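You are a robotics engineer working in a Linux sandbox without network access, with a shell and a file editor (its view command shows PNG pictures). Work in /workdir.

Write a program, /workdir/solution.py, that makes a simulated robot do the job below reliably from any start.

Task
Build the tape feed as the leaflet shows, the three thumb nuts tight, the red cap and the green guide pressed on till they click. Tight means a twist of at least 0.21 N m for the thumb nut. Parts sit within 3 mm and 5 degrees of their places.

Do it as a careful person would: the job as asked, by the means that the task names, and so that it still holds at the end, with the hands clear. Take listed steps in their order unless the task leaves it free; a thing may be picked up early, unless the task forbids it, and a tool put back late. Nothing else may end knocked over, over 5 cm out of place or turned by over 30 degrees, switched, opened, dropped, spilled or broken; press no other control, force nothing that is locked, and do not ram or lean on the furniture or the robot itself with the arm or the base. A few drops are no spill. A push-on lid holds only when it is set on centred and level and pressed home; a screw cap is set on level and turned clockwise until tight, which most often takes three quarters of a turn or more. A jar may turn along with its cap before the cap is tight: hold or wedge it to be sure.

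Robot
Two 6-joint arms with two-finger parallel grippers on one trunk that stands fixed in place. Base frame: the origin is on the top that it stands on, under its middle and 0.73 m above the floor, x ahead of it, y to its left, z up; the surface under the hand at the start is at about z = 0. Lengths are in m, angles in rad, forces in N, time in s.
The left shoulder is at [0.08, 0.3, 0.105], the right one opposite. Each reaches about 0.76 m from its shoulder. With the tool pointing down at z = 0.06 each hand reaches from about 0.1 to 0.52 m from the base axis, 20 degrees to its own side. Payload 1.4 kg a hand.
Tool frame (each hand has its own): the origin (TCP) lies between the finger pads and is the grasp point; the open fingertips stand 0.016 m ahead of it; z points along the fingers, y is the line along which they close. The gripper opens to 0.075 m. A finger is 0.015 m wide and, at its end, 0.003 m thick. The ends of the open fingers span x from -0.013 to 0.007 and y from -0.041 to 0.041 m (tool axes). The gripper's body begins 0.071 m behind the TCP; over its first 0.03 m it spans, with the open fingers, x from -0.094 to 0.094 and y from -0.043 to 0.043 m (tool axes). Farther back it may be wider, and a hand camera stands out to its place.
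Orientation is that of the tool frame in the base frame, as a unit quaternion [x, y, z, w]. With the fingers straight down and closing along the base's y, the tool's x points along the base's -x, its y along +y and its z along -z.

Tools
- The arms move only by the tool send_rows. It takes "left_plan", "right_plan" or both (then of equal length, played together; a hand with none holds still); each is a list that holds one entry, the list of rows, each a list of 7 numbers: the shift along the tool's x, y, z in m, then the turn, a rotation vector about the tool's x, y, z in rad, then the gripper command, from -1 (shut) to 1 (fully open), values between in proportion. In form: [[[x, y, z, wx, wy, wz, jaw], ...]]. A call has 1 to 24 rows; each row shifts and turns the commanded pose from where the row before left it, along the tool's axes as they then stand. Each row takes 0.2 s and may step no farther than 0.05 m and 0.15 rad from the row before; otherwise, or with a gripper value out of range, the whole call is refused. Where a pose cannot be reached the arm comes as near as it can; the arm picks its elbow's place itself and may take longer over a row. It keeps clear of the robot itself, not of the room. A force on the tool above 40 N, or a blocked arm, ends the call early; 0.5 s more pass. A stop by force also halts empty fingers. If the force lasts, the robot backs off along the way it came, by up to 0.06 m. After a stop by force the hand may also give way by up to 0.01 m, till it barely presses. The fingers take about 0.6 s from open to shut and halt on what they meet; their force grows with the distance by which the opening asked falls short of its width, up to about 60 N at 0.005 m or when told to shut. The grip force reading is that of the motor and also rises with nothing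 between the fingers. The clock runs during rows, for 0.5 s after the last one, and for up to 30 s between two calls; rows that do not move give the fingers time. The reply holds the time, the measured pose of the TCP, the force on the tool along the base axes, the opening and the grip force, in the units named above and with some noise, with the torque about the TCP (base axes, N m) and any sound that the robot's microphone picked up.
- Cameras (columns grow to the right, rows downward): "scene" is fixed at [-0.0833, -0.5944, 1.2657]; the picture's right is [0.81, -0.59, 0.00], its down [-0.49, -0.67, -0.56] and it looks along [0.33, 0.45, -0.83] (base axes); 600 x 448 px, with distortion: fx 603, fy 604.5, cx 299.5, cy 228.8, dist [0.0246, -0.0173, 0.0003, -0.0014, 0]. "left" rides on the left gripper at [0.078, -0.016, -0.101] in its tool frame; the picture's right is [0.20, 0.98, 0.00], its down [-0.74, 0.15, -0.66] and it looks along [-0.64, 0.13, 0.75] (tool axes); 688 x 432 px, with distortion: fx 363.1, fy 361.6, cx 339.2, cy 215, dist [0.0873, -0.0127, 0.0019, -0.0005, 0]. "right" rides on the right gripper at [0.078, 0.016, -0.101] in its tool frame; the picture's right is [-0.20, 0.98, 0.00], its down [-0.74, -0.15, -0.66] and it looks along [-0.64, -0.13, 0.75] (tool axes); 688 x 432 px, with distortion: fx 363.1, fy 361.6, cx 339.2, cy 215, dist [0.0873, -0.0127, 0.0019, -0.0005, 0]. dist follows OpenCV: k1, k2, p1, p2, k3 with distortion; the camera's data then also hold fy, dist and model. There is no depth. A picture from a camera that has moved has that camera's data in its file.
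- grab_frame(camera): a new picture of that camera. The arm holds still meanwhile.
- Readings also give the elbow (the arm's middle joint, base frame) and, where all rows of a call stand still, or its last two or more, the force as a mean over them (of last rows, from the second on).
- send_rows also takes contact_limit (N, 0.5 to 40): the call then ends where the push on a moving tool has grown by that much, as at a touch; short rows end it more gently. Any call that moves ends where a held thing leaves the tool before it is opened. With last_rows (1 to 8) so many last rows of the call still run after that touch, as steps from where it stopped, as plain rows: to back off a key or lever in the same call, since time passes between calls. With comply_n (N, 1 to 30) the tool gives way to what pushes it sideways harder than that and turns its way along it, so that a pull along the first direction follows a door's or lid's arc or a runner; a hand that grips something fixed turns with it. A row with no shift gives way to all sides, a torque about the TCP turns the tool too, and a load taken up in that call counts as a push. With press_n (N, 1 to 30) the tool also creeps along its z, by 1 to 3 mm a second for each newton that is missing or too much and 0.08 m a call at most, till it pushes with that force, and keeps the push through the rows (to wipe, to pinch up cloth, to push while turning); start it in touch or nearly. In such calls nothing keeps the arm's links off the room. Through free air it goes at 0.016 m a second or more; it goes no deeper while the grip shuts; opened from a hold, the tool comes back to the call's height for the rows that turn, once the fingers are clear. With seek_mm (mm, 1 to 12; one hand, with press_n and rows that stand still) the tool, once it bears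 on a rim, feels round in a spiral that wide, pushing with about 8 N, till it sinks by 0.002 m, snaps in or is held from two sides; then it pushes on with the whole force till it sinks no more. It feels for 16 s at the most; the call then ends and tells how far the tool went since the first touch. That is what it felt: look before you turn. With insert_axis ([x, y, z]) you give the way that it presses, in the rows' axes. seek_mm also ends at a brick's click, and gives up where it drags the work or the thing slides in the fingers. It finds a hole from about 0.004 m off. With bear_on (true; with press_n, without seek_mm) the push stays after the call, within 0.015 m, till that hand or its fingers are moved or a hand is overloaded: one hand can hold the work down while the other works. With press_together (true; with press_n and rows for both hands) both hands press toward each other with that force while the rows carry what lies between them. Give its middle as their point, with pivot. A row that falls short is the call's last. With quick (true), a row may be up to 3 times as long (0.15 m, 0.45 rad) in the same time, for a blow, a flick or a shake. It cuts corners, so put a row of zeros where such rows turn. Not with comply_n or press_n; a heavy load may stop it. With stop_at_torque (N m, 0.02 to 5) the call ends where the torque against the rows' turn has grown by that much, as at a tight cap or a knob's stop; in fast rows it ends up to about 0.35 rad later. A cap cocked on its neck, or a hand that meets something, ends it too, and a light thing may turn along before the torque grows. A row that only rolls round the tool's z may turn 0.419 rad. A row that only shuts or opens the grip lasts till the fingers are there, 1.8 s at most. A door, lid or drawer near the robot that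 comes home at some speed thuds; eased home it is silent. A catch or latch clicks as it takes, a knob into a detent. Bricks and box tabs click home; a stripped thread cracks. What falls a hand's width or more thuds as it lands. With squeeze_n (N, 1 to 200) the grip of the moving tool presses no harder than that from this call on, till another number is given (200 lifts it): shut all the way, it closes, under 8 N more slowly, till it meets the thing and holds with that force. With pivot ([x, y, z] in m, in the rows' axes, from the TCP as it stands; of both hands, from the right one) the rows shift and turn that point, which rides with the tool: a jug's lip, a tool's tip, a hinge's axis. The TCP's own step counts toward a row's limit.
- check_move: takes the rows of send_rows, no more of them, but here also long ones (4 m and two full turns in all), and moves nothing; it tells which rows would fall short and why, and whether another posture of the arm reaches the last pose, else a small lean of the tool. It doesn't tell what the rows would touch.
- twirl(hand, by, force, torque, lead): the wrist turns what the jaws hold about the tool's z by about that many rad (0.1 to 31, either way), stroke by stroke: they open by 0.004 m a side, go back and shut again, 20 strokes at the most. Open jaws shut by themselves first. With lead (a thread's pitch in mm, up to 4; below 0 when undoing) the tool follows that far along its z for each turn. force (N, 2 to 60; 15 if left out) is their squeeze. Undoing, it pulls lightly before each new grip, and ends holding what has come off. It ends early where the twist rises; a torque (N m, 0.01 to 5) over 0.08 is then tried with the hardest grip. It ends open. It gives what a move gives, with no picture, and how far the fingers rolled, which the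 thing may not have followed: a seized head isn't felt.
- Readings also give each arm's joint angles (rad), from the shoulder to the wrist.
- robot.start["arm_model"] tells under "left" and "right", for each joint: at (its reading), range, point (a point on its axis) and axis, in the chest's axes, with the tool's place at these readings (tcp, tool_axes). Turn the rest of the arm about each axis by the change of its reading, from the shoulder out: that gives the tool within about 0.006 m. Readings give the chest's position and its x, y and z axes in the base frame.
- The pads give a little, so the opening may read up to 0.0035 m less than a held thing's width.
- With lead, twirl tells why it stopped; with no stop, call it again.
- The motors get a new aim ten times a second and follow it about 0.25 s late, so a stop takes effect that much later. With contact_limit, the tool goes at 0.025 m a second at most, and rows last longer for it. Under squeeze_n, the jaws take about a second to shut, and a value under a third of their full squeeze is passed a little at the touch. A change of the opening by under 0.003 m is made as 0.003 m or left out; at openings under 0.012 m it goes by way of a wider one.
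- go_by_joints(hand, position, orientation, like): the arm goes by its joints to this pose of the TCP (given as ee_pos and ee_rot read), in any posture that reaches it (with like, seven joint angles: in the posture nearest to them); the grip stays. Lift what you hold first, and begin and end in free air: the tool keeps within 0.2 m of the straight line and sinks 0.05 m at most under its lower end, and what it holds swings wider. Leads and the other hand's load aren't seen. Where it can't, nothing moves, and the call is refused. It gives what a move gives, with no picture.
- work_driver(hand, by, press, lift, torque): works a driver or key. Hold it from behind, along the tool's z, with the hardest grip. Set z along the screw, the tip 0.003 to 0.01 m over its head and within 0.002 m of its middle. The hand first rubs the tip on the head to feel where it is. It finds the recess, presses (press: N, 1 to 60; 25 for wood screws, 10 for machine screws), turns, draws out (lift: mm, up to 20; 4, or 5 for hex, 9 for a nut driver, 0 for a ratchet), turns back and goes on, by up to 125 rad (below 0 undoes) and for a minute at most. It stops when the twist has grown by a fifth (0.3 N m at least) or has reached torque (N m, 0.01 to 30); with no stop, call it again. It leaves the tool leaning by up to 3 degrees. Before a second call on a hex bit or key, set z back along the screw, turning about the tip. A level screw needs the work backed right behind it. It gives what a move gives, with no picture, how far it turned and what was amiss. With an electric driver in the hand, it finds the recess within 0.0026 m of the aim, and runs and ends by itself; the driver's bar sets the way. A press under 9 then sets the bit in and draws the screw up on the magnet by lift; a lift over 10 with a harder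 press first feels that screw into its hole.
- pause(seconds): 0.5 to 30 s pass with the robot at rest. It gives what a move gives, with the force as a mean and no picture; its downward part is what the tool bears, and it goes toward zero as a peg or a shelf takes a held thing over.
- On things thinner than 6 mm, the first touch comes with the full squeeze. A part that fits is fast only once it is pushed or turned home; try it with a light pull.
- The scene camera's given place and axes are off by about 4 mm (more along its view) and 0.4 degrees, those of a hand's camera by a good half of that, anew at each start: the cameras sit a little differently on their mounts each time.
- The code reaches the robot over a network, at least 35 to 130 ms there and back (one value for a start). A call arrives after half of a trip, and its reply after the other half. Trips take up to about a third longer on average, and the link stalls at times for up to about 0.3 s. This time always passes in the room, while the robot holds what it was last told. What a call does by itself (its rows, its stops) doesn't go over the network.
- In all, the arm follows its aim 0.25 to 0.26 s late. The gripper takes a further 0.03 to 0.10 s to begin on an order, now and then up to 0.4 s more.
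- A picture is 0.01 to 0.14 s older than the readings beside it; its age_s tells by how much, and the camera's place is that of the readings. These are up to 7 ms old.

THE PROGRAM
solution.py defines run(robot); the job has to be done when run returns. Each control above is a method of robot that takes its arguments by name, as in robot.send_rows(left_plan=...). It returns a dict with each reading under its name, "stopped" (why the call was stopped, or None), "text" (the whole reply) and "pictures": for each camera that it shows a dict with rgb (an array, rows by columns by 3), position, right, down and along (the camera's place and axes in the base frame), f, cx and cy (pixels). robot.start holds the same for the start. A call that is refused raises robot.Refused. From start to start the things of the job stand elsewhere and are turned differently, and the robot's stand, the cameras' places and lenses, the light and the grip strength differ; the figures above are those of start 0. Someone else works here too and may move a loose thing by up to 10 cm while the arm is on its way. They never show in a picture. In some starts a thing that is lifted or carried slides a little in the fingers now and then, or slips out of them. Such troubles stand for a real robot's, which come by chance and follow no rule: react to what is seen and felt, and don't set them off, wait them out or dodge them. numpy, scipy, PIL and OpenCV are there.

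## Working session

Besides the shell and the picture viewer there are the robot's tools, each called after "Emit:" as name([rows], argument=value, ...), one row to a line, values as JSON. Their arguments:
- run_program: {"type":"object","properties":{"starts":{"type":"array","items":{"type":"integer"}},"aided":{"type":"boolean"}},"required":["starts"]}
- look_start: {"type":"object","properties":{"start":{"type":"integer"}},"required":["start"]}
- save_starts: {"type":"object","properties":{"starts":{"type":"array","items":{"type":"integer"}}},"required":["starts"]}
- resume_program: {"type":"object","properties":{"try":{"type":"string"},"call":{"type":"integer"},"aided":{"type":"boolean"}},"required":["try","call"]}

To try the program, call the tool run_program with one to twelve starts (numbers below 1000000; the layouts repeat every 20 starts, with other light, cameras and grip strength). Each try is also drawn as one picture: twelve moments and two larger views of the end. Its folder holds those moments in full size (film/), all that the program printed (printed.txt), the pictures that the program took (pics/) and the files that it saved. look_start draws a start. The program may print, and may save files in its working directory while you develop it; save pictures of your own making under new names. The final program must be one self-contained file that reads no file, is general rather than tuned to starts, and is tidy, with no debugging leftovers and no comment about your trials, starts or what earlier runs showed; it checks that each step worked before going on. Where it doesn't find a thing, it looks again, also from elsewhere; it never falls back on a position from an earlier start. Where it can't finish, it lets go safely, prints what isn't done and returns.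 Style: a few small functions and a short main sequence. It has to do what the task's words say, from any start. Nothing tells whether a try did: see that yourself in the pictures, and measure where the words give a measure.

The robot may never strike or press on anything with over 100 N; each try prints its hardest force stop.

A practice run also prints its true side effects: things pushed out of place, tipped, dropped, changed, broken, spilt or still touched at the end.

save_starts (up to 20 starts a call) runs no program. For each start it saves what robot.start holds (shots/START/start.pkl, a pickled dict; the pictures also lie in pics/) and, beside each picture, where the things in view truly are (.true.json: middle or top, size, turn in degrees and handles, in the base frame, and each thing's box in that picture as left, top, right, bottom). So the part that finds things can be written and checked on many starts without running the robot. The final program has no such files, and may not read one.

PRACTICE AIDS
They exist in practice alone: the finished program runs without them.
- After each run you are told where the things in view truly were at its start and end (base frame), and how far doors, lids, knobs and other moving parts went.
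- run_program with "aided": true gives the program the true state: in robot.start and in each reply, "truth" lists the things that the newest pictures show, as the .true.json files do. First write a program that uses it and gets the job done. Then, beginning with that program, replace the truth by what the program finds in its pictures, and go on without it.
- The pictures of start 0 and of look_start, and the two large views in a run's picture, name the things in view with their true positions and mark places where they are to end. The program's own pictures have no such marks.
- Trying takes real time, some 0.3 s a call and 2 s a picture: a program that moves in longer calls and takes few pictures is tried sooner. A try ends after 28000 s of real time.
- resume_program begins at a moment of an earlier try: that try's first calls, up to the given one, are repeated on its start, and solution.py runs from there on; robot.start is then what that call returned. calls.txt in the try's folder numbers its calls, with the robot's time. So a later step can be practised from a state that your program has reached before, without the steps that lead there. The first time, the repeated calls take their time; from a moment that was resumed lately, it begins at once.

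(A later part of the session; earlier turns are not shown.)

Emit:
run_program(starts=[1000,1017,327,335], aided=true)

```text
start 1000: the program ran to its end; ended at 1901 s after 908 calls; force stops 0; side effects: none; picture: runs/036_start1000/film.png
truly, at the start (base frame, m): brake ring middle [0.475, 0.297, 0.014], turned -73.0 degrees; reel platter middle [0.32, 0.415, 0.019], turned -90.0 degrees; small tape reel middle [0.362, 0.579, 0.019], turned -178.0 degrees; reel cover middle [0.465, 0.415, 0.024], turned -90.0 degrees; brass spacer middle [0.446, -0.04, 0.014], turned 127.0 degrees; guide roller middle [0.481, -0.354, 0.014], turned -169.0 degrees; brass spacer middle [0.488, 0.249, 0.014], turned -165.0 degrees; rubber roller middle [0.363, -0.145, 0.022], turned 94.0 degrees; brass spacer middle [0.435, 0.115, 0.014], turned 95.0 degrees; guide roller middle [0.252, -0.081, 0.022], turned -139.0 degrees; pillar sleeve middle [0.224, -0.153, 0.007], turned -90.0 degrees; pillar sleeve middle [0.473, -0.116, 0.034], turned -153.0 degrees; roller bridge middle [0.42, -0.17, 0.029], turned -90.0 degrees; thumb nut middle [0.445, 0.055, 0.016], turned 163.0 degrees; thumb nut middle [0.496, 0.103, 0.016], turned 152.0 degrees; thumb nut middle [0.484, 0.515, 0.016], turned -12.0 degrees
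truly, at the end (base frame, m): reel platter middle [0.335, 0.253, 0.04], turned -151.0 degrees; small tape reel middle [0.335, 0.253, 0.043], turned -148.0 degrees; reel cover middle [0.336, 0.253, 0.055], turned 107.0 degrees; brass spacer middle [0.346, 0.133, 0.026], turned 66.0 degrees; guide roller middle [0.346, 0.133, 0.045], turned 16.0 degrees; brass spacer middle [0.325, 0.097, 0.026], turned 165.0 degrees; rubber roller middle [0.325, 0.097, 0.045], turned 140.0 degrees; guide roller middle [0.346, 0.062, 0.045], turned -79.0 degrees; pillar sleeve middle [0.335, 0.167, 0.04], turned 142.0 degrees; roller bridge middle [0.335, 0.096, 0.063], turned -90.0 degrees; thumb nut middle [0.335, 0.167, 0.074], turned -22.0 degrees; thumb nut middle [0.335, 0.253, 0.077], turned -34.0 degrees; thumb nut middle [0.335, 0.027, 0.074], turned -88.0 degrees; oil cap middle [0.324, 0.097, 0.075], turned 77.0 degrees
Setback: test failure of the spacer.
Setback: test failure of the brake ring.
Setback: test failure of the platter.
Setback: test failure of the reel.
Setback: test failure of the cover.
Setback: test failure of the rubber roller.
Setback: test failure of the guide roller.
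Setback: the guide roller does not lie as expected.
Setback: test failure of the sleeve.
Setback: test failure of the bridge.
Setback: the bridge does not go on.
Setback: the bridge does not lie as expected.
Setback: test failure of the thumb nut.
Setback: test failure of the green guide.
Setback: test failure of the red cap.
The tape feed is built.

start 1017: the program ran to its end; ended at 2116 s after 988 calls; force stops 0; side effects: none; picture: runs/036_start1017/film.png
truly, at the start (base frame, m): brake ring middle [0.46, 0.264, 0.014], turned -136.0 degrees; reel platter middle [0.264, 0.418, 0.019], turned -40.0 degrees; small tape reel middle [0.468, 0.51, 0.019], turned -97.0 degrees; reel cover middle [0.465, 0.365, 0.024], turned -90.0 degrees; brass spacer middle [0.452, 0.136, 0.014], turned -36.0 degrees; guide roller middle [0.361, -0.27, 0.022], turned 56.0 degrees; brass spacer middle [0.509, 0.135, 0.014], turned 14.0 degrees; rubber roller middle [0.289, -0.141, 0.022], turned -17.0 degrees; brass spacer middle [0.489, 0.022, 0.014], turned 5.0 degrees; guide roller middle [0.351, -0.182, 0.022], turned 99.0 degrees; pillar sleeve middle [0.477, -0.13, 0.034], turned -12.0 degrees; pillar sleeve middle [0.235, -0.133, 0.019], turned -22.0 degrees; roller bridge middle [0.42, -0.22, 0.029], turned -90.0 degrees; thumb nut middle [0.369, -0.125, 0.016], turned -179.0 degrees; thumb nut middle [0.436, 0.03, 0.016], turned 111.0 degrees; thumb nut middle [0.379, 0.509, 0.016], turned 131.0 degrees
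truly, at the end (base frame, m): reel platter middle [0.335, 0.204, 0.04], turned -144.0 degrees; small tape reel middle [0.335, 0.203, 0.043], turned -101.0 degrees; reel cover middle [0.335, 0.203, 0.055], turned -169.0 degrees; guide roller middle [0.346, 0.082, 0.045], turned -125.0 degrees; rubber roller middle [0.324, 0.048, 0.045], turned -62.0 degrees; brass spacer middle [0.346, 0.082, 0.026], turned -12.0 degrees; pillar sleeve middle [0.335, -0.022, 0.04], turned 16.0 degrees; pillar sleeve middle [0.334, 0.118, 0.04], turned -112.0 degrees; roller bridge middle [0.335, 0.048, 0.063], turned -90.0 degrees; thumb nut middle [0.335, -0.023, 0.074], turned 168.0 degrees; thumb nut middle [0.335, 0.203, 0.077], turned 87.0 degrees; thumb nut middle [0.335, 0.117, 0.074], turned 147.0 degrees; oil cap middle [0.324, 0.047, 0.075], turned -97.0 degrees; tape guide middle [0.335, -0.057, 0.041], turned -90.0 degrees; tape feed base middle [0.335, 0.095, 0.044], turned -90.0 degrees; tape feed board middle [0.388, 0.095, 0.014], turned -90.0 degrees
Setback: test failure of the spacer.
Setback: test failure of the brake ring.
Setback: test failure of the platter.
Setback: test failure of the reel.
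Setback: test failure of the cover.
Setback: test failure of the rubber roller.
Setback: test failure of the guide roller.
Setback: test failure of the sleeve.
Setback: there is no way to the sleeve.
Setback: there is no way to the sleeve.
Setback: test failure of the bridge.
Setback: the bridge does not lie as expected.
Setback: test failure of the thumb nut.
Setback: test failure of the green guide.
Setback: test failure of the red cap.
WALL LIMIT

start 327: the program ran to its end; ended at 2081 s after 991 calls; force stops 0; side effects: tf cap is still touched; picture: runs/036_start327/film.png
truly, at the start (base frame, m): brake ring middle [0.504, 0.275, 0.014], turned 178.0 degrees; reel platter middle [0.334, 0.401, 0.019], turned 89.0 degrees; small tape reel middle [0.32, 0.625, 0.017], turned -10.0 degrees; reel cover middle [0.465, 0.415, 0.024], turned -90.0 degrees; brass spacer middle [0.498, 0.054, 0.014], turned -131.0 degrees; guide roller middle [0.304, -0.227, 0.022], turned -11.0 degrees; brass spacer middle [0.434, 0.207, 0.014], turned 0.0 degrees; brass spacer middle [0.446, 0.173, 0.014], turned -162.0 degrees; guide roller middle [0.256, -0.097, 0.022], turned 52.0 degrees; pillar sleeve middle [0.235, 0.054, 0.019], turned 157.0 degrees; roller bridge middle [0.42, -0.17, 0.029], turned -90.0 degrees; thumb nut middle [0.508, 0.131, 0.016], turned 176.0 degrees; thumb nut middle [0.336, 0.526, 0.016], turned 117.0 degrees; oil cap middle [0.205, -0.315, 0.008], turned 99.0 degrees; tape guide middle [0.494, -0.305, 0.018], turned 163.0 degrees; tape feed base middle [0.335, 0.145, 0.044], turned -90.0 degrees
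truly, at the end (base frame, m): reel platter middle [0.335, 0.253, 0.04], turned 103.0 degrees; small tape reel middle [0.335, 0.253, 0.043], turned -119.0 degrees; reel cover middle [0.335, 0.253, 0.055], turned 27.0 degrees; guide roller middle [0.346, 0.062, 0.045], turned 169.0 degrees; rubber roller middle [0.324, 0.097, 0.045], turned 165.0 degrees; guide roller middle [0.346, 0.132, 0.045], turned 126.0 degrees; pillar sleeve middle [0.335, 0.027, 0.04], turned 66.0 degrees; roller bridge middle [0.335, 0.097, 0.063], turned -90.0 degrees; thumb nut middle [0.335, 0.253, 0.077], turned -47.0 degrees; thumb nut middle [0.335, 0.027, 0.074], turned -18.0 degrees; thumb nut middle [0.335, 0.167, 0.074], turned 91.0 degrees; oil cap middle [0.326, 0.097, 0.104], turned -56.0 degrees; tape guide middle [0.335, -0.007, 0.041], turned -90.0 degrees; tape feed base middle [0.335, 0.145, 0.044], turned -90.0 degrees; tape feed board middle [0.388, 0.145, 0.014], turned -90.0 degrees; tape feed leaflet middle [0.633, 0.145, 0.133], turned -90.0 degrees
Setback: test failure of the spacer.
Setback: test failure of the brake ring.
Setback: test failure of the platter.
Setback: test failure of the reel.
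Setback: test failure of the cover.
Setback: test failure of the rubber roller.
Setback: test failure of the guide roller.
Setback: test failure of the sleeve.
Setback: test failure of the bridge.
Setback: test failure of the thumb nut.
Setback: test failure of the green guide.
Setback: test failure of the red cap.
Setback: the red cap does not go on.
Setback: the red cap does not go on.
WALL LIMIT

start 335: the program ran to its end; ended at 2173 s after 995 calls; force stops 0; side effects: none; picture: runs/036_start335/film.png
truly, at the start (base frame, m): brake ring middle [0.465, 0.275, 0.014], turned -90.0 degrees; reel platter middle [0.253, 0.44, 0.019], turned 114.0 degrees; small tape reel middle [0.453, 0.555, 0.019], turned -176.0 degrees; reel cover middle [0.465, 0.415, 0.024], turned -90.0 degrees; brass spacer middle [0.444, 0.147, 0.014], turned -85.0 degrees; guide roller middle [0.458, -0.309, 0.022], turned -121.0 degrees; brass spacer middle [0.49, 0.143, 0.014], turned 86.0 degrees; rubber roller middle [0.26, -0.121, 0.022], turned -134.0 degrees; brass spacer middle [0.466, 0.228, 0.014], turned -70.0 degrees; pillar sleeve middle [0.353, -0.103, 0.028], turned -162.0 degrees; pillar sleeve middle [0.219, -0.169, 0.007], turned -84.0 degrees; roller bridge middle [0.42, -0.17, 0.029], turned -90.0 degrees; thumb nut middle [0.445, 0.052, 0.016], turned 103.0 degrees; thumb nut middle [0.507, 0.182, 0.016], turned -11.0 degrees; thumb nut middle [0.372, 0.645, 0.007], turned -60.0 degrees; oil cap middle [0.376, -0.3, 0.017], turned -37.0 degrees
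truly, at the end (base frame, m): reel platter middle [0.335, 0.252, 0.04], turned 84.0 degrees; small tape reel middle [0.335, 0.253, 0.043], turned 92.0 degrees; reel cover middle [0.335, 0.253, 0.055], turned 30.0 degrees; brass spacer middle [0.324, 0.097, 0.026], turned -98.0 degrees; guide roller middle [0.346, 0.132, 0.045], turned -32.0 degrees; rubber roller middle [0.324, 0.097, 0.045], turned -150.0 degrees; brass spacer middle [0.346, 0.062, 0.026], turned 51.0 degrees; guide roller middle [0.346, 0.062, 0.045], turned -105.0 degrees; pillar sleeve middle [0.335, 0.027, 0.04], turned -73.0 degrees; pillar sleeve middle [0.335, 0.167, 0.04], turned 113.0 degrees; roller bridge middle [0.335, 0.096, 0.063], turned -90.0 degrees; thumb nut middle [0.335, 0.167, 0.074], turned 74.0 degrees; thumb nut middle [0.335, 0.027, 0.074], turned 139.0 degrees; thumb nut middle [0.335, 0.253, 0.077], turned -5.0 degrees; oil cap middle [0.533, 0.102, 0.015], turned 159.0 degrees; tape guide middle [0.335, -0.007, 0.041], turned -89.0 degrees
Setback: test failure of the spacer.
Setback: test failure of the brake ring.
Setback: test failure of the platter.
Setback: test failure of the reel.
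Setback: test failure of the cover.
Setback: test failure of the rubber roller.
Setback: test failure of the guide roller.
Setback: test failure of the sleeve.
Setback: test failure of the bridge.
Setback: the bridge does not lie as expected.
Setback: the bridge does not lie as expected.
Setback: test failure of the thumb nut.
Setback: test failure of the green guide.
Setback: test failure of the red cap.
Setback: stopped in row 6 (right hand): the held thing left the tool; the commanded pose is now the measured one.
Setback: the red cap is not in the fingers.
Setback: the red cap is not to be seen.
WALL LIMIT
```

```bash
cd /workdir; echo == 327; sed -n '/red cap cost/,$p' runs/036_start327/log.txt | cut -c1-190 | grep -vE "align|settle"; echo == 335;  sed -n '/red cap cost/,$p' runs/036_start335/log.txt | cut -c1-190 | grep -vE "settle"
```

```text
== 327
#818 t1686 wall2751 red cap cost 3.3 right at [-131. -463.] yaw 10 lean 30 lift 0.4 op 32 sl 0.25 | at [-11. -48.] yaw -15 lean 60 lift 0.8 op 23 sl 0.35  
  close: moved [0.5 2.2 0.1] score 1.01 lift 0.3 op 32 est-true [-0.2 -0.7  0.3] tilt 90/90
  #824 gripped: w 14.9 hold-nominal [-0.  -2.1  1.2]
     in hand [ 0.5 -0.1 -0.7] [ 0.1 -1.3 -0.1] sup 0.70 true?
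Setback: test failure of the red cap.
     in hand [ 0.8 -0.  -1.2] [ 0.1 -1.4 -0.1] sup 0.97 est-true [-0.3 -0.1  0.4] tilt 88/90
  #838 lower to 2.3 [-0.9  0.9  1.1] F [0.9, 0.5, 0.4] w 14.9
  #840 PEER [ 90. -40.  17.] 20
#847 t1748 wall2829 green guide cost 3.6 right at [ -50. -220.] yaw -69 lean 38 lift 0.1 op 42 sl 0.51 | at [   0. -152.] yaw 90 lean 52 lift 0.0 op 33 sl 0.77  
  close: moved [-0.3 -0.5 -0.1] score 0.84 lift 0.3 op 42 est-true [-0.3 -0.2  0. ] tilt 90/90
  #856 gripped: w 24.6 hold-nominal [ 0.  -0.8 -0.5]
     in hand [-1.1 -0.3  0.8] [ 0.1  0.6 -0.3] sup 0.52 true?
  #865 SPIRAL True [ 0.4  0.9 -6.7]
     in hand [-0.4 -0.3 -0.3] [1.7 0.5 1.3] sup 0.63 true?
   #867 send_rows {'heard': 'snap'}
  #868 press (28,) {} None [-0.1 -0.2 -3.5] F [-2.8, -0.9, 2.7]
  #871 seat [0.4 0.  0.5] lean 1.2 sup 0.61 true?
#872 t1803 wall2923 red cap cost 9.4 left at [ 89. -35.] yaw -57 lean 15 lift 1.1 op 32 sl 0.61 | at [ -30. -240.] yaw 30 lean 15 lift 1.1 op 23 sl 0.20 SPARE 
  close: moved [-0.1 -0.5  0.1] score 0.89 lift 1.0 op 32 est-true [-1.2  1.4  0.1] tilt 90/88
  #882 gripped: w 14.6 hold-nominal [ 0.  -1.5 -0.6]
     in hand [ 0.3  0.  -0.9] [-0.  -0.5 -0.1] sup 0.93 true?
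  #887 lower to 1.1 [-0.5  1.8 -0.7] F [-0.4, -0.7, 0.2] w 14.6
#889 t1857 wall2975 red cap cost 2.9 right at [ -30. -240.] yaw 30 lean 52 lift 2.2 op 32 sl 0.32 | at [-11. -48.] yaw 165 lean 38 lift 0.0 op 23 sl 0.30  
  close: moved [-1.5  1.6  0.4] score 0.91 lift 1.8 op 32 true?
  #900 gripped: w 14.6 hold-nominal [ 0.  -2.6  0.6]
     in hand [ 0.3  0.1 -0.2] [ 0.  -1.2  0.1] sup 0.93 true?
  #909 lower to 1.8 [ 3.1 -0.  10.2] F [-1.5, -2.6, 1.2] w 14.6
  #910 SPIRAL False [3.5 0.2 3.3]
     in hand [ 0.3  0.1 -0.3] [ 0.  -1.3  0.1] sup 0.96 true?
  #916 lower to 1.8 [ 2.2  0.1 10.5] F [-0.4, 1.8, 2.9] w 14.6
  #917 SPIRAL False [1.7 0.4 3.3]
     in hand [ 0.3  0.1 -0.2] [ 0.  -1.2  0.1] sup 0.97 true?
  #924 lower to 1.8 [ 1.6  0.6 10.3] F [-0.3, -1.3, 1.0] w 14.6
  #925 SPIRAL False [ 3.9 -0.8  3.3]
     in hand [ 0.3  0.1 -0.2] [ 0.  -1.2  0.1] sup 0.94 true?
  #931 lower to 1.8 [ 2.3  0.  10.1] F [0.1, -1.9, 1.8] w 14.6
  #932 SPIRAL False [3.  0.  3.4]
Setback: the red cap does not go on.
     in hand [0.2 0.1 0.3] [0.  0.4 0.1] sup 0.63 true?
  #942 lower to 0.6 [-0.3  1.4  3.3] F [-0.1, -0.1, 0.3] w 14.6
  #944 PEER [ 90.  -40.   17.2] 20
#951 t2000 wall3179 red cap cost 1.7 left at [ 93. -41.] yaw -105 lean 0 lift 0.0 op 32 sl 0.30 | at [-11. -48.] yaw -135 lean 0 lift 0.0 op 23 sl 0.28  
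  close: moved [-2.3 -0.2  0.3] score 0.95 lift 0.0 op 32 est-true [ 0.3 -1.8  0.6] tilt 0/180
  #960 gripped: w 14.6 hold-nominal [ 0.1  0.2 -1.7]
     in hand [ 1.3  0.1 -2.1] [-0.2  1.6  0. ] sup 0.97 est-true [-0.3  0.1  2.5] tilt 2/180
  #966 lower to 1.8 [ 0.5 -0.4  8.5] F [-1.0, 0.1, 3.7] w 14.6
  #967 SPIRAL False [ 1.9 -0.1  1.3]
     in hand [ 1.3  0.1 -2.1] [-0.2  1.6  0. ] sup 0.97 est-true [-0.4 -0.3  3. ] tilt 1/180
  #973 lower to 1.8 [0.9 0.5 8.6] F [0.2, -0.1, 4.6] w 14.6
  #974 SPIRAL False [1.7 0.  1.4]
     in hand [ 1.3  0.1 -2. ] [-0.2  1.6  0. ] sup 0.97 est-true [-1.1 -0.3  2.5] tilt 1/180
  #980 lower to 1.8 [0.4 0.2 8.6] F [-0.4, 0.9, 4.6] w 14.6
  #981 SPIRAL False [2.  0.8 1.2]
     in hand [ 1.2  0.1 -2. ] [-0.2  1.5  0. ] sup 0.97 est-true [-0.3 -0.9  2. ] tilt 1/180
  #987 lower to 1.8 [ 1.1 -0.5  8.3] F [0.2, -0.9, 5.1] w 14.6
  #988 SPIRAL False [3.  0.5 1.4]
Setback: the red cap does not go on.
WALL LIMIT
cpu 218 wall 3309
== 335
#814 t1773 wall2921 red cap cost 1.0 right at [  41. -446.] yaw -105 lean 15 lift 0.0 op 32 sl 0.44 | at [-11. -48.] yaw -60 lean 15 lift 0.0 op 23 sl 0.12  
  #817 align [ 0.1  0.3  0.1 -1.2 -0.1  0.3] sup 1.00 len 160
  close: moved [-0.3  0.8  0.1] score 0.85 lift 0.0 op 32 est-true [-0.  -0.4  0.9] tilt 0/0
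  #820 gripped: w 14.6 hold-nominal [-0.  -0.2  0.9]
  #824 align [-0.3  0.4  0.2  0.   0.3  0.4] sup 0.85 len 1554
     in hand [ 1.  -0.  -0.3] [0.  1.3 0. ] sup 0.99 est-true [ 0.4 -0.4  0.9] tilt 2/0
Setback: test failure of the red cap.
  #832 align [-0.2 -1.7  0.1 -8.5 -2.  -0.1] sup 0.62 len 1773
     in hand [ 1.  -0.  -0.3] [0.  1.3 0. ] sup 0.98 true?
  #835 lower to 0.0 [ 0.5 -0.9  2.7] F [-4.6, -2.5, -1.1] w 14.6
  #837 PEER [  90.  -100.    17.2] 20
  #840 align [-1.   0.4  0.3  4.4  8.1 -4.4] sup 0.73 len 1115
#840 t1828 wall2987 green guide cost 3.6 right at [ -50. -221.] yaw -70 lean 37 lift 0.1 op 42 sl 0.45 | at [   0. -152.] yaw 90 lean 52 lift 0.0 op 33 sl 0.79  
  #843 align [-0.8  1.7  0.1  3.  -0.   1.7] sup 0.59 len 622
  close: moved [-0.5 -0.1 -0. ] score 0.88 lift 0.2 op 42 true?
  #846 gripped: w 24.7 hold-nominal [ 0.  -1.6 -0.2]
  #851 align [-0.2  0.4  0.3  0.3  0.4 -1.8] sup 0.69 len 1845
     in hand [ 0.8 -0.3 -0.2] [1.3 0.9 1.1] sup 0.63 true?
  #856 SPIRAL True [ 1.  -0.4 -7.2]
  #857 align [ 0.2 -0.2  0.1 -0.8  1.2  0.6] sup 0.66 len 1624
     in hand [ 0.7 -0.1 -0.1] [ 0.3  0.1 -0.1] sup 0.57 true?
   #858 send_rows {'heard': 'snap'}
  #859 press (28,) {} None [-0.2 -0.5 -3.7] F [-0.7, -0.8, 2.2]
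  #862 align [ 0.1 -0.5  0.1  0.7 -0.2 -0.1] sup 0.54 len 1766
  #862 seat [ 1.1 -0.2  0.9] lean 0.6 sup 0.64 true?
#863 t1879 wall3057 red cap cost 1.9 right at [  91. -103.] yaw -60 lean 23 lift 0.0 op 32 sl 0.29 | at [-11. -48.] yaw 165 lean 22 lift 0.0 op 23 sl 0.24  
  #867 align [-0.8  0.4  0.1  0.  -0.8 -0.1] sup 0.60 len 2314
  close: moved [ 0.6 -0.1  0. ] score 0.83 lift 0.0 op 32 true?
  #871 gripped: w 14.6 hold-nominal [-0.2  0.4 -0.2]
   #874 send_rows {'stopped': 'stopped in row 6 (right hand): the held thing left the tool; the commanded pose is now the measured one', 'heard': 'thud'}
Setback: stopped in row 6 (right hand): the held thing left the tool; the commanded pose is now the measured one.
Setback: the red cap is not in the fingers.
  #878 PEER [ 99.2 -98.2   9.2] 35
  #881 align [ 0.7  0.2 -0.2 -0.8  1.4  0.3] sup 0.60 len 1869
  #881 PEER [ 100. -150.    0.] 35
  #884 align [-0.5 -0.5 -0.   0.  -0.2  0.5] sup 0.44 len 2291
  #884 PEER [100.  -0.   0.] 35
  #887 align [ 0.4 -0.   0.4 -2.3  0.9  1.2] sup 0.62 len 2351
  #887 PEER [-11. -48.  75.] 35
  #890 align [ 0.2  0.1  0.2 -0.6  0.9  1. ] sup 0.84 len 2769
  #890 seat NONE
  #890 PEER [ 100. -300.    0.] 35
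  #893 align [ 0.  -0.   0.  -0.5 -0.9  1.2] sup 0.50 len 768
  #893 PEER [-130. -150.    0.] 35
  #896 align [ 0.1 -0.5 -0.4  1.3 -0.2 -0.2] sup 0.62 len 3568
  #896 PEER [100. 150.   0.] 35
  #902 align [ 0.2  0.2 -0.3  0.2 -1.1  0.2] sup 0.60 len 1794
  #902 PEER [-130.   -0.    0.] 35
  #905 align [-0.6  0.2 -0.4  0.7 -2.8 -1.9] sup 0.53 len 4253
  #905 PEER [-130. -300.    0.] 35
  #908 align [-0.1  1.  -0.2 -0.8  1.6 -1.1] sup 0.65 len 300
  #908 PEER [-130.  150.    0.] 35
  #915 align [ 0.5 -1.6  0.   1.   0.3  1.2] sup 0.62 len 1776
  #915 PEER [ 100. -450.    0.] 35
  #918 align [-0.3  0.2 -0.2 -0.9 -1.9  1.2] sup 0.76 len 152
  #918 PEER [100. 300.   0.] 35
  #923 align [ 0.3  0.2  0.3 -0.6  0.4  1.2] sup 1.00 len 216
  #923 PEER [-130. -450.    0.] 35
  #927 align [ 0.   1.1 -0.3 -0.7 -0.  -0.2] sup 0.70 len 148
  #927 PEER [-130.  300.    0.] 35
  #931 align [-0.   0.3 -0.  -0.  -0.8 -0.3] sup 0.69 len 310
  #931 PEER [100. 450.   0.] 35
  #934 align [ 0.3  0.4  0.2 -1.   0.4  0.2] sup 1.00 len 140
  #934 PEER [-130.  450.    0.] 35
  #937 align [-0.2 -0.  -0.1  0.2 -0.3 -0.5] sup 1.00 len 100
Setback: the red cap is not to be seen.
  #937 PEER [ 99.2 -98.2   9.2] 20
  #941 align [-0.2 -0.3  0.1  0.7  0.9 -1.2] sup 0.65 len 1201
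  #941 PEER [ 100. -150.    0.] 20
  #944 align [ 0.  -0.1  0.2  0.6  0.7 -0.4] sup 0.66 len 655
  #944 PEER [100.  -0.   0.] 20
  #947 align [-0.1  0.2  0.   0.6 -1.1 -0.1] sup 0.64 len 1787
  #947 PEER [-11. -48.  75.] 20
  #950 align [ 0.1 -0.4  0.   1.3 -0.1 -0.1] sup 0.77 len 1852
  #950 seat NONE
  #950 PEER [ 100. -300.    0.] 20
  #957 align [-0.   0.   0.3  0.6 -0.2 -1.9] sup 0.64 len 332
  #957 PEER [-130. -150.    0.] 20
  #960 align [-0.  -0.   0.  -0.3  0.3 -0.4] sup 0.63 len 3589
  #960 PEER [100. 150.   0.] 20
  #966 align [ 0.3  0.1  0.1 -0.3 -0.4  0.3] sup 0.77 len 811
  #966 PEER [-130.   -0.    0.] 20
  #969 align [-0.3  0.5 -0.5 -1.  -1.7 -1.4] sup 0.56 len 4005
  #969 PEER [-130. -300.    0.] 20
  #972 align [-0.1 -0.3 -0.1 -0.  -0.9  0.1] sup 0.62 len 256
  #972 PEER [-130.  150.    0.] 20
  #975 align [-0.2  0.3 -0.2  0.4 -0.8 -0.6] sup 0.64 len 1912
  #975 PEER [ 100. -450.    0.] 20
  #980 align [-0.   0.5  0.  -1.  -0.3 -0. ] sup 0.67 len 144
  #980 PEER [100. 300.   0.] 20
  #985 align [ 0.   0.1  0.2 -0.4 -0.2  1. ] sup 1.00 len 184
  #985 PEER [-130. -450.    0.] 20
  #990 align [-0.5  0.7 -0.2 -0.8 -0.  -0.7] sup 0.80 len 184
  #990 PEER [-130.  300.    0.] 20
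  #995 align [-0.  -0.4 -0.   0.4  0.1  0.8] sup 0.68 len 272
  #995 PEER [100. 450.   0.] 20
WALL LIMIT
cpu 246 wall 3302
```

```bash
cd /workdir; for s in 1000 1017 335; do echo == $s; sed -n '/ bridge cost/,/thumb nut cost/p' runs/036_start$s/log.txt | cut -c1-190 | grep -vE "settle"; done; sed -n '/ sleeve cost/,/bridge cost/p' runs/036_start1017/log.txt | cut -c1-190 | grep -vE "settle|align"
```

```text
== 1000
#500 t970 wall1215 bridge cost 1.5 right at [  84. -316.] yaw 90 lean 22 lift 0.0 op 60 sl 0.55 | at [  0. -48.] yaw 90 lean 23 lift 0.0 op 51 sl 0.48  
  #503 align [ 0.3 -0.4  0.5  1.4  1.5  0.6] sup 0.71 len 1077
  close: moved [ 0.6 -0.9  0.7] score 0.82 lift 0.0 op 60 est-true [-0.  -1.7  0.5] tilt 0/0
  #506 gripped: w 43.7 hold-nominal [0.  0.6 0.1]
  #510 align [ 0.1 -0.2  0.4 -0.4  0.   1. ] sup 0.92 len 730
     in hand [-1.1  0.1  0. ] [-0.  -0.   0.1] sup 0.82 est-true [-0.  -0.3  1.1] tilt 1/1
Setback: test failure of the bridge.
  #518 align [ 0.  -0.8 -0.1  2.5  1.1  0.9] sup 0.68 len 733
     in hand [-1.1  0.1  0. ] [0.  0.  0.1] sup 0.81 est-true [-0.4 -1.6 -0.4] tilt 1/1
  #521 lower to 0.0 [-0.2  0.   0.2] F [0.2, -0.1, -1.0] w 43.7
  #523 PEER [  85.  -316.7   29.5] 20
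  #526 align [-0.1 -0.3  0.1  0.9 -0.3  1.9] sup 0.64 len 2542
#526 t1018 wall1298 bridge cost 2.1 right at [  85. -327.] yaw 90 lean 30 lift 0.0 op 60 sl 0.58 | at [  0. -48.] yaw 90 lean 30 lift 0.2 op 51 sl 0.69  
  #529 align [ 0.2 -0.1  0.2  0.7  0.1  0. ] sup 0.67 len 1110
  close: moved [0.5 0.3 0.1] score 0.60 lift 0.0 op 60 est-true [ -0.4 -11.1   0.4] tilt 0/0
  #532 gripped: w 43.4 hold-nominal [ 0.   0.5 -0.4]
  #536 align [ 0.2  0.1  0.4 -0.7  0.6  1.5] sup 0.90 len 585
     in hand [-2.1  0.5 -0.4] [-1.  -1.1 -0.2] sup 0.53 est-true [ -1.  -10.    2.1] tilt 2/1
  #540 lower to 11.0 [2.  4.  8.2] F [1.7, 1.6, 3.3] w 43.4
  #541 SPIRAL False [1.9 4.6 1.1]
  #545 align [ 0.2 -0.9 -0.2  3.  -0.4  0.4] sup 0.89 len 619
     in hand [-2.1  0.3 -0.5] [-0.7 -0.5 -0.1] sup 0.51 est-true [ -0.  -11.    2.2] tilt 1/1
  #549 lower to 11.0 [1.1 2.6 7.7] F [-1.6, -0.2, -0.2] w 43.4
  #550 SPIRAL False [2.6 4.3 0.7]
  #554 align [-0.   0.   0.  -0.2 -0.6  0.2] sup 0.89 len 632
     in hand [-4.7  0.2  1.4] [-0.5  0.  -0.1] sup 0.52 est-true [-0.6 -7.5  2. ] tilt 1/2
  #558 lower to 11.0 [ 0.3 -1.5  7.5] F [-1.2, -1.4, -0.3] w 43.4
  #559 SPIRAL False [1.8 2.8 0.6]
  #563 align [-1.   1.2  0.1 -3.5 -0.7 -1.6] sup 0.91 len 670
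     in hand [-2.2  0.5 -0.5] [-0.9 -0.1 -0.1] sup 0.51 est-true [ -1.3 -10.1   1.7] tilt 1/2
  #567 lower to 11.0 [1.8 3.7 7.6] F [1.9, 2.4, 1.9] w 43.4
  #568 SPIRAL False [2.1 4.1 0.6]
Setback: the bridge does not go on.
  #574 align [ 1.3 -1.3 -0.8  3.5  1.7 -2.7] sup 0.66 len 802
     in hand [-2.3  0.  -0.4] [-0.2  0.6  0.2] sup 0.47 est-true [ -0.7 -10.4   1.7] tilt 2/3
  #577 lower to 0.0 [ 0.  -0.7  2.1] F [-1.5, -0.5, -1.2] w 43.4
  #579 PEER [  85.6 -327.1   29.4] 20
  #582 align [ 0.6  0.5 -0.3 -0.9 -0.9  0.4] sup 0.71 len 2472
#582 t1136 wall1606 bridge cost 3.1 right at [  86. -327.] yaw 92 lean 20 lift 0.0 op 60 sl 0.66 | at [  0. -48.] yaw 90 lean 15 lift 0.0 op 51 sl 0.27  
  #585 align [ 0.3  0.5  1.  -1.6  0.6  0.2] sup 0.78 len 796
  #588 align [ 0.3  0.2  0.6 -0.9  2.1  0.7] sup 0.76 len 774
Setback: the bridge does not lie as expected.
#588 t1146 wall1621 bridge cost 3.5 right at [  86. -318.] yaw 90 lean 38 lift 0.0 op 60 sl 0.60 | at [  0. -48.] yaw 90 lean 38 lift 0.5 op 51 sl 0.89  
  #591 align [ 0.2 -0.3 -0.2  1.6  0.2 -0.3] sup 0.80 len 1226
  close: moved [-0.2 -0.3 -0.7] score 0.87 lift 0.0 op 60 est-true [-0.7 -1.8  0.7] tilt 1/0
  #594 gripped: w 43.7 hold-nominal [ 0.   0.9 -0.4]
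  #598 align [ 0.1 -1.5  0.5  4.7  0.3  1.3] sup 0.91 len 621
     in hand [-1.   0.1  0.8] [ 0.4  0.  -0.6] sup 0.74 est-true [-0.4 -0.9  0.8] tilt 1/1
  #602 lower to 11.0 [ 0.1 -0.9 -0.8] F [-0.4, 0.4, -1.0] w 43.7
  #603 align [ 0.1 -0.4  0.1  0.3 -0.1  0.9] sup 0.78 len 841
     in hand [-0.9  0.1  0.8] [ 0.4  0.  -0.5] sup 0.82 est-true [ 0.  -1.   1.1] tilt 0/0
  #604 lower to 0.5 [ 0.1 -0.3  1. ] F [0.0, 0.5, -1.1] w 43.7
  #607 align [-0.   0.2  0.3 -0.4  0.8  0.5] sup 0.81 len 1538
  #607 seat [ 0.1 -0.6  0.4] lean 0.7 sup 0.87 est-true [0.1 0.4 0.4] tilt 1/0
#608 t1181 wall1690 thumb nut cost 1.5 left at [149. 371.] yaw 138 lean 0 lift 0.0 op 45 sl 0.17 | at [  0. 108.] yaw -75 lean 0 lift 0.0 op 36 sl 0.31  
== 1017
#584 t1186 wall1537 bridge cost 2.3 right at [  87. -317.] yaw 90 lean 22 lift 0.0 op 60 sl 0.49 | at [  0. -48.] yaw 90 lean 23 lift 0.0 op 51 sl 0.55  
  #591 align [ 0.1  0.6  0.6 -1.5 -0.5 -0.7] sup 0.74 len 1124
  close: moved [-2.4  1.7 -0.2] score 0.79 lift 0.0 op 60 est-true [-0.1 -0.4  0.3] tilt 0/0
  #594 gripped: w 43.5 hold-nominal [ 0.   0.1 -0.3]
  #598 align [ 0.1 -0.   0.4  0.5 -1.1  1.4] sup 0.90 len 743
     in hand [-0.4  0.1 -0.2] [0.2 0.1 0. ] sup 0.83 est-true [-0.3  0.1  0.8] tilt 1/1
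Setback: test failure of the bridge.
  #606 align [ 0.1 -0.2 -0.2  0.9 -0.4 -1.6] sup 0.70 len 765
     in hand [-0.4  0.1 -0.3] [0.1 0.1 0.1] sup 0.85 est-true [-0.6 -0.4 -0.2] tilt 1/1
  #609 lower to 0.0 [-0.2 -0.  -0. ] F [-1.9, -0.1, -1.7] w 43.5
  #611 PEER [  84.9 -315.4   29.3] 20
  #614 align [ 0.1 -0.4  0.3  1.7  0.4  1.5] sup 0.71 len 2518
#614 t1246 wall1628 bridge cost 3.2 right at [  85. -332.] yaw -91 lean 16 lift 0.0 op 60 sl 0.27 | at [  0. -48.] yaw 90 lean 15 lift 0.0 op 51 sl 0.38  
  #618 align [-0.2 -0.1  0.4 -0.6 -0.7 -0.2] sup 0.98 len 184
Setback: the bridge does not lie as expected.
#618 t1257 wall1641 bridge cost 3.0 right at [  85. -308.] yaw 90 lean 30 lift 0.0 op 60 sl 0.51 | at [  0. -48.] yaw 90 lean 30 lift 0.2 op 51 sl 0.72  
  #622 align [ 0.3 -0.2  0.1  1.4 -0.5  0.4] sup 0.73 len 1264
  #625 align [ 0.2 -0.1  0.2  1.   0.4  0.5] sup 0.75 len 1240
  close: moved [-0.4 -9.9  0. ] score 0.85 lift 0.0 op 60 est-true [-0.4 -1.4  0.4] tilt 0/0
  #629 gripped: w 43.5 hold-nominal [-0.  -0.6 -1.8]
  #633 align [-0.1 -0.5  0.1  2.1 -1.2  1.4] sup 0.91 len 607
     in hand [-1.4  0.1  0.3] [-0.6  0.1 -0.2] sup 0.84 est-true [ 0.2 -0.4  1.1] tilt 1/1
  #637 lower to 11.0 [-1.3 -1.  -1. ] F [1.1, 0.9, -0.6] w 43.5
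  #638 align [-0.2  0.6  0.2 -0.5 -1.   0.4] sup 0.87 len 1031
     in hand [-1.4  0.1  0.3] [-0.5  0.1 -0.3] sup 0.79 est-true [-0.6 -0.3  1. ] tilt 0/0
  #639 lower to 0.2 [0.4 1.3 2.6] F [-1.7, -0.6, -2.6] w 43.5
  #642 align [ 0.   0.3  0.2 -0.5  0.3  0.2] sup 0.86 len 1480
  #642 seat [ 0.4 -0.2  0.6] lean 0.1 sup 0.94 est-true [ 0.4 -0.2  0.6] tilt 0/0
  #643 PEER [  0.  108.   80.3] 20
  #646 align [ 0.3 -0.   0.2 -0.4  1.3  0.6] sup 0.92 len 1109
  #646 seat NONE
  #646 PEER [  33.7 -220.    16.1] 20
  #649 align [ 0.1 -0.1  0.1  0.8  0.9  1.5] sup 0.79 len 2164
  #649 PEER [101.  -67.7  16.7] 20
  #652 align [ 0.1  0.9 -0.1 -2.3  0.7 -0.6] sup 0.75 len 2090
#652 t1317 wall1749 thumb nut cost 1.5 left at [ 44. 409.] yaw 60 lean 0 lift 0.0 op 45 sl 0.39 | at [  0. 108.] yaw 15 lean 0 lift 0.0 op 36 sl 0.31  
== 335
#503 t1014 wall1193 bridge cost 1.1 right at [  86. -315.] yaw 90 lean 22 lift 0.0 op 60 sl 0.56 | at [  0. -48.] yaw 90 lean 23 lift 0.0 op 51 sl 0.49  
  #506 align [-0.  -0.   0.3  0.3 -0.9  0.9] sup 0.76 len 1069
  close: moved [-0.9 -0.5  0.1] score 0.80 lift 0.0 op 60 est-true [-0.1 -0.5  0.5] tilt 0/0
  #509 gripped: w 43.7 hold-nominal [0.  0.3 0.6]
  #513 align [ 0.2 -1.   0.5  2.4  0.5  2.2] sup 0.84 len 716
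     in hand [-0.5  0.  -0.3] [-0.2  0.   0. ] sup 0.84 est-true [ 0.2 -1.1  0.7] tilt 1/1
Setback: test failure of the bridge.
  #521 align [-0.2 -0.5 -0.5  1.   0.1 -0.3] sup 0.79 len 667
     in hand [-0.4  0.1 -0.4] [-0.2 -0.3  0. ] sup 0.85 est-true [-0.2 -0.3  0. ] tilt 0/1
  #524 lower to 0.0 [-0.2  0.   0.1] F [-2.3, -0.6, -2.8] w 43.7
  #526 PEER [  84.9 -315.5   29.5] 20
  #529 align [ 0.1 -0.2  0.1  1.1  0.3  1.5] sup 0.74 len 2457
#529 t1064 wall1275 bridge cost 2.1 right at [  86. -324.] yaw 94 lean 31 lift 0.0 op 60 sl 0.69 | at [  0. -48.] yaw 90 lean 30 lift 0.2 op 51 sl 0.69  
  #532 align [ 0.1 -0.2 -0.1  0.5  0.9 -1.3] sup 0.77 len 932
Setback: the bridge does not lie as expected.
#532 t1068 wall1285 bridge cost 6.6 left at [  85. -290.] yaw -90 lean 37 lift 0.0 op 60 sl 0.45 | at [ 90. 380.] yaw -45 lean 38 lift 2.5 op 51 sl 0.49 SPARE 
  #539 align [-0.3  0.2 -0.5 -0.2 -0.5  0.6] sup 0.75 len 216
Setback: the bridge does not lie as expected.
#539 t1093 wall1316 bridge cost 2.6 right at [  86. -323.] yaw -90 lean 14 lift 0.0 op 60 sl 0.08 | at [  0. -48.] yaw 90 lean 15 lift 0.0 op 51 sl 0.26  
  #545 align [-0.2  0.   0.2 -0.7 -1.2  0.7] sup 1.00 len 192
  #549 align [-0.1 -0.1  0.2 -0.4 -0.7  2.3] sup 0.72 len 760
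  close: moved [-0.2  6.8  1.4] score 0.82 lift 0.0 op 60 est-true [ 0.3 -1.1  0.4] tilt 0/0
  #552 gripped: w 43.7 hold-nominal [-0.   0.4  0.2]
  #556 align [-0.1 -0.5  0.1  2.1 -0.1  1.7] sup 0.89 len 891
     in hand [-1.   0.  -0.1] [-0.1  0.3 -0.1] sup 0.85 est-true [ 0.2 -0.1  0.7] tilt 1/0
  #560 lower to 11.0 [-0.5 -0.3 -4.4] F [2.0, 4.0, -0.8] w 43.7
  #561 align [-0.2  0.4 -0.1 -0.6 -1.  -0.3] sup 0.81 len 1108
     in hand [-0.2  0.  -0.3] [ 0.1 -1.2 -0.1] sup 0.80 est-true [ 0.  -0.4  1.4] tilt 1/1
  #562 lower to 0.0 [ 0.8 -0.9  1.5] F [1.0, 0.9, 0.1] w 43.7
  #565 align [ 0.  -0.2  0.2  0.2  0.7  0.5] sup 0.83 len 1481
  #565 seat [ 0.3 -0.4  0.3] lean 0.7 sup 0.85 est-true [0.3 0.6 0.3] tilt 1/0
  #566 PEER [  0.  108.   80.3] 20
  #573 align [-0.   0.4 -0.1 -0.5  0.1 -0.7] sup 0.71 len 1719
  #573 seat NONE
  #573 PEER [110.3 -91.8  15.9] 20
  #576 align [ 0.  -0.1  0.2  2.  -0.2 -1.3] sup 0.75 len 472
  #576 PEER [172.3  37.9  16.1] 20
  #579 align [ 0.3 -0.1  0.1  0.7  0.2 -1.6] sup 1.00 len 148
  #579 PEER [  0. 108.  77.] 20
  #582 align [-0.   0.1 -0.   1.  -0.3 -1.6] sup 0.66 len 3162
  #582 seat NONE
  #582 PEER [ 0. 22. 74.] 20
  #585 align [-0.1 -0.  -0.1  0.9 -0.4  0.5] sup 0.70 len 2562
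  #585 seat NONE
  #585 PEER [100. 150.   0.] 20
  #588 align [ 0.7  0.4  0.2  1.2 -0.4 -1.2] sup 0.86 len 679
  #588 PEER [-130.  150.    0.] 20
  #591 align [ 0.1 -0.1 -0.1  0.7 -1.4 -1. ] sup 0.55 len 2170
  #591 PEER [100.  -0.   0.] 20
  #594 align [-0.1 -0.7 -0.1  2.6 -0.4 -0.5] sup 0.68 len 1393
  #594 PEER [-130.   -0.    0.] 20
  #597 align [-0.6  0.2 -0.5 -1.1 -0.2  1.4] sup 0.65 len 2958
  #597 PEER [   0. -118.   74.] 20
  #600 align [ 0.1 -0.  -0.1  1.4  0.6  0.7] sup 0.77 len 1298
  #600 seat NONE
  #600 PEER [100. 300.   0.] 20
  #603 align [ 0.1  0.5  0.1 -1.7  0.1  0. ] sup 1.00 len 176
#603 t1220 wall1521 thumb nut cost 1.4 left at [ 36. 501.] yaw 150 lean 0 lift 0.0 op 45 sl 0.32 | at [  0. 108.] yaw 45 lean 0 lift 0.0 op 36 sl 0.31  
#440 t837 wall1015 sleeve cost 1.4 right at [ -99. -229.] yaw 121 lean 30 lift 0.0 op 32 sl 0.45 | at [ 0. 22.] yaw 105 lean 30 lift 0.0 op 23 sl 0.55  
  close: moved [-1.3  0.4  0.1] score 0.76 lift 0.0 op 32 est-true [-0.7 -0.4  0.2] tilt 0/0
  #446 gripped: w 14.5 hold-nominal [ 0.3 -0.5  0.2]
     in hand [-1.2 -0.   0.4] [-0.1  0.4  0. ] sup 0.86 est-true [ 0.2 -0.5  0.8] tilt 0/0
Setback: test failure of the sleeve.
     in hand [-0.6  0.1 -0.2] [-0.1  0.9  0.1] sup 0.56 est-true [ 0.  -1.6  0.3] tilt 2/1
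  #461 lower to 0.0 [-1.   1.5  0.3] F [0.2, -1.2, -0.5] w 14.5
  #463 PEER [110.   20.   28.2] 20
#466 t887 wall1079 sleeve cost 0.8 right at [ 143. -227.] yaw -90 lean 15 lift 0.0 op 32 sl 0.27 | at [   0. -118.] yaw -60 lean 15 lift 0.0 op 23 sl 0.42  
  close: moved [-1.1  0.7  0.2] score 0.84 lift 0.0 op 32 est-true [ 0.  -1.1 -0. ] tilt 0/0
  #474 gripped: w 14.3 hold-nominal [ 0.  -0.9 -2.6]
     in hand [ 1.1  0.1 -0.3] [0.5 0.  0.1] sup 0.86 est-true [0.4 0.5 1.1] tilt 1/1
  #481 lower to 49.0 [-0.9 -0.1  0.5] F [-2.1, -0.5, -1.1] w 14.2
     in hand [ 1.1  0.1 -0.3] [ 0.4 -0.   0.1] sup 0.89 est-true [ 0.4 -0.   0.7] tilt 0/0
  #483 lower to 0.0 [0.9 0.5 1.3] F [-0.2, 0.5, -1.2] w 14.2
  #486 seat [ 0.4  0.4 -0. ] lean 0.2 sup 0.85 est-true [ 0.4  0.4 -0. ] tilt 0/0
  #487 PEER [ 143.1 -226.8   15. ] 35
  #490 PEER [-12.9  52.1  28.7] 35
  #493 PEER [-40.5  70.9  28.8] 35
  #496 PEER [ 100. -300.    0.] 35
  #499 PEER [ 100. -150.    0.] 35
  #502 PEER [ 100. -450.    0.] 35
  #505 PEER [100.  -0.   0.] 35
  #508 PEER [-130. -300.    0.] 35
  #511 PEER [-130. -150.    0.] 35
  #514 PEER [ 0. 22. 40.] 35
  #517 seat NONE
  #517 PEER [-130. -450.    0.] 35
  #520 PEER [-130.   -0.    0.] 35
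  #524 PEER [100. 150.   0.] 35
  #530 PEER [-130.  150.    0.] 35
  #533 PEER [100. 300.   0.] 35
  #536 PEER [-130.  300.    0.] 35
  #539 PEER [100. 450.   0.] 35
  #542 PEER [-130.  450.    0.] 35
Setback: there is no way to the sleeve.
  #545 PEER [ 143.1 -226.8   15. ] 20
  #551 PEER [-14.   52.1  28.5] 20
  #554 PEER [-40.7  70.6  28.5] 20
Setback: there is no way to the sleeve.
  #557 PEER [ 143.1 -226.8   15. ] 0
  #560 PEER [-13.3  46.   28.9] 0
#566 t1155 wall1484 sleeve cost 1.5 left at [111.  22.] yaw 15 lean 8 lift 0.0 op 32 sl 0.38 | at [ 0. 22.] yaw -0 lean 8 lift 0.0 op 23 sl 0.51  
  close: moved [0. 0. 0.] score 0.63 lift 0.0 op 32 est-true [ 0.3 -0.2  0.2] tilt 0/0
  #572 gripped: w 13.9 hold-nominal [-0.  -0.  -0.6]
     in hand [-0.   0.1 -0.7] [-0.5 -0.8  0.1] sup 0.78 est-true [-0.3  0.1  1.1] tilt 1/1
  #578 lower to 49.0 [-0.4 -0.2 -0.1] F [-1.0, 0.5, -1.0] w 13.9
     in hand [-0.2  0.1 -0.4] [-0.4 -0.7  0.1] sup 0.80 est-true [-0.1  0.2  0.8] tilt 0/1
  #580 lower to 0.0 [0.4 0.7 0.9] F [0.1, 0.9, 0.4] w 13.9
  #583 seat [-0.1  0.4 -0. ] lean 0.6 sup 0.86 est-true [ 0.9  0.4 -0. ] tilt 1/0
#584 t1186 wall1537 bridge cost 2.3 right at [  87. -317.] yaw 90 lean 22 lift 0.0 op 60 sl 0.49 | at [  0. -48.] yaw 90 lean 23 lift 0.0 op 51 sl 0.55  
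```

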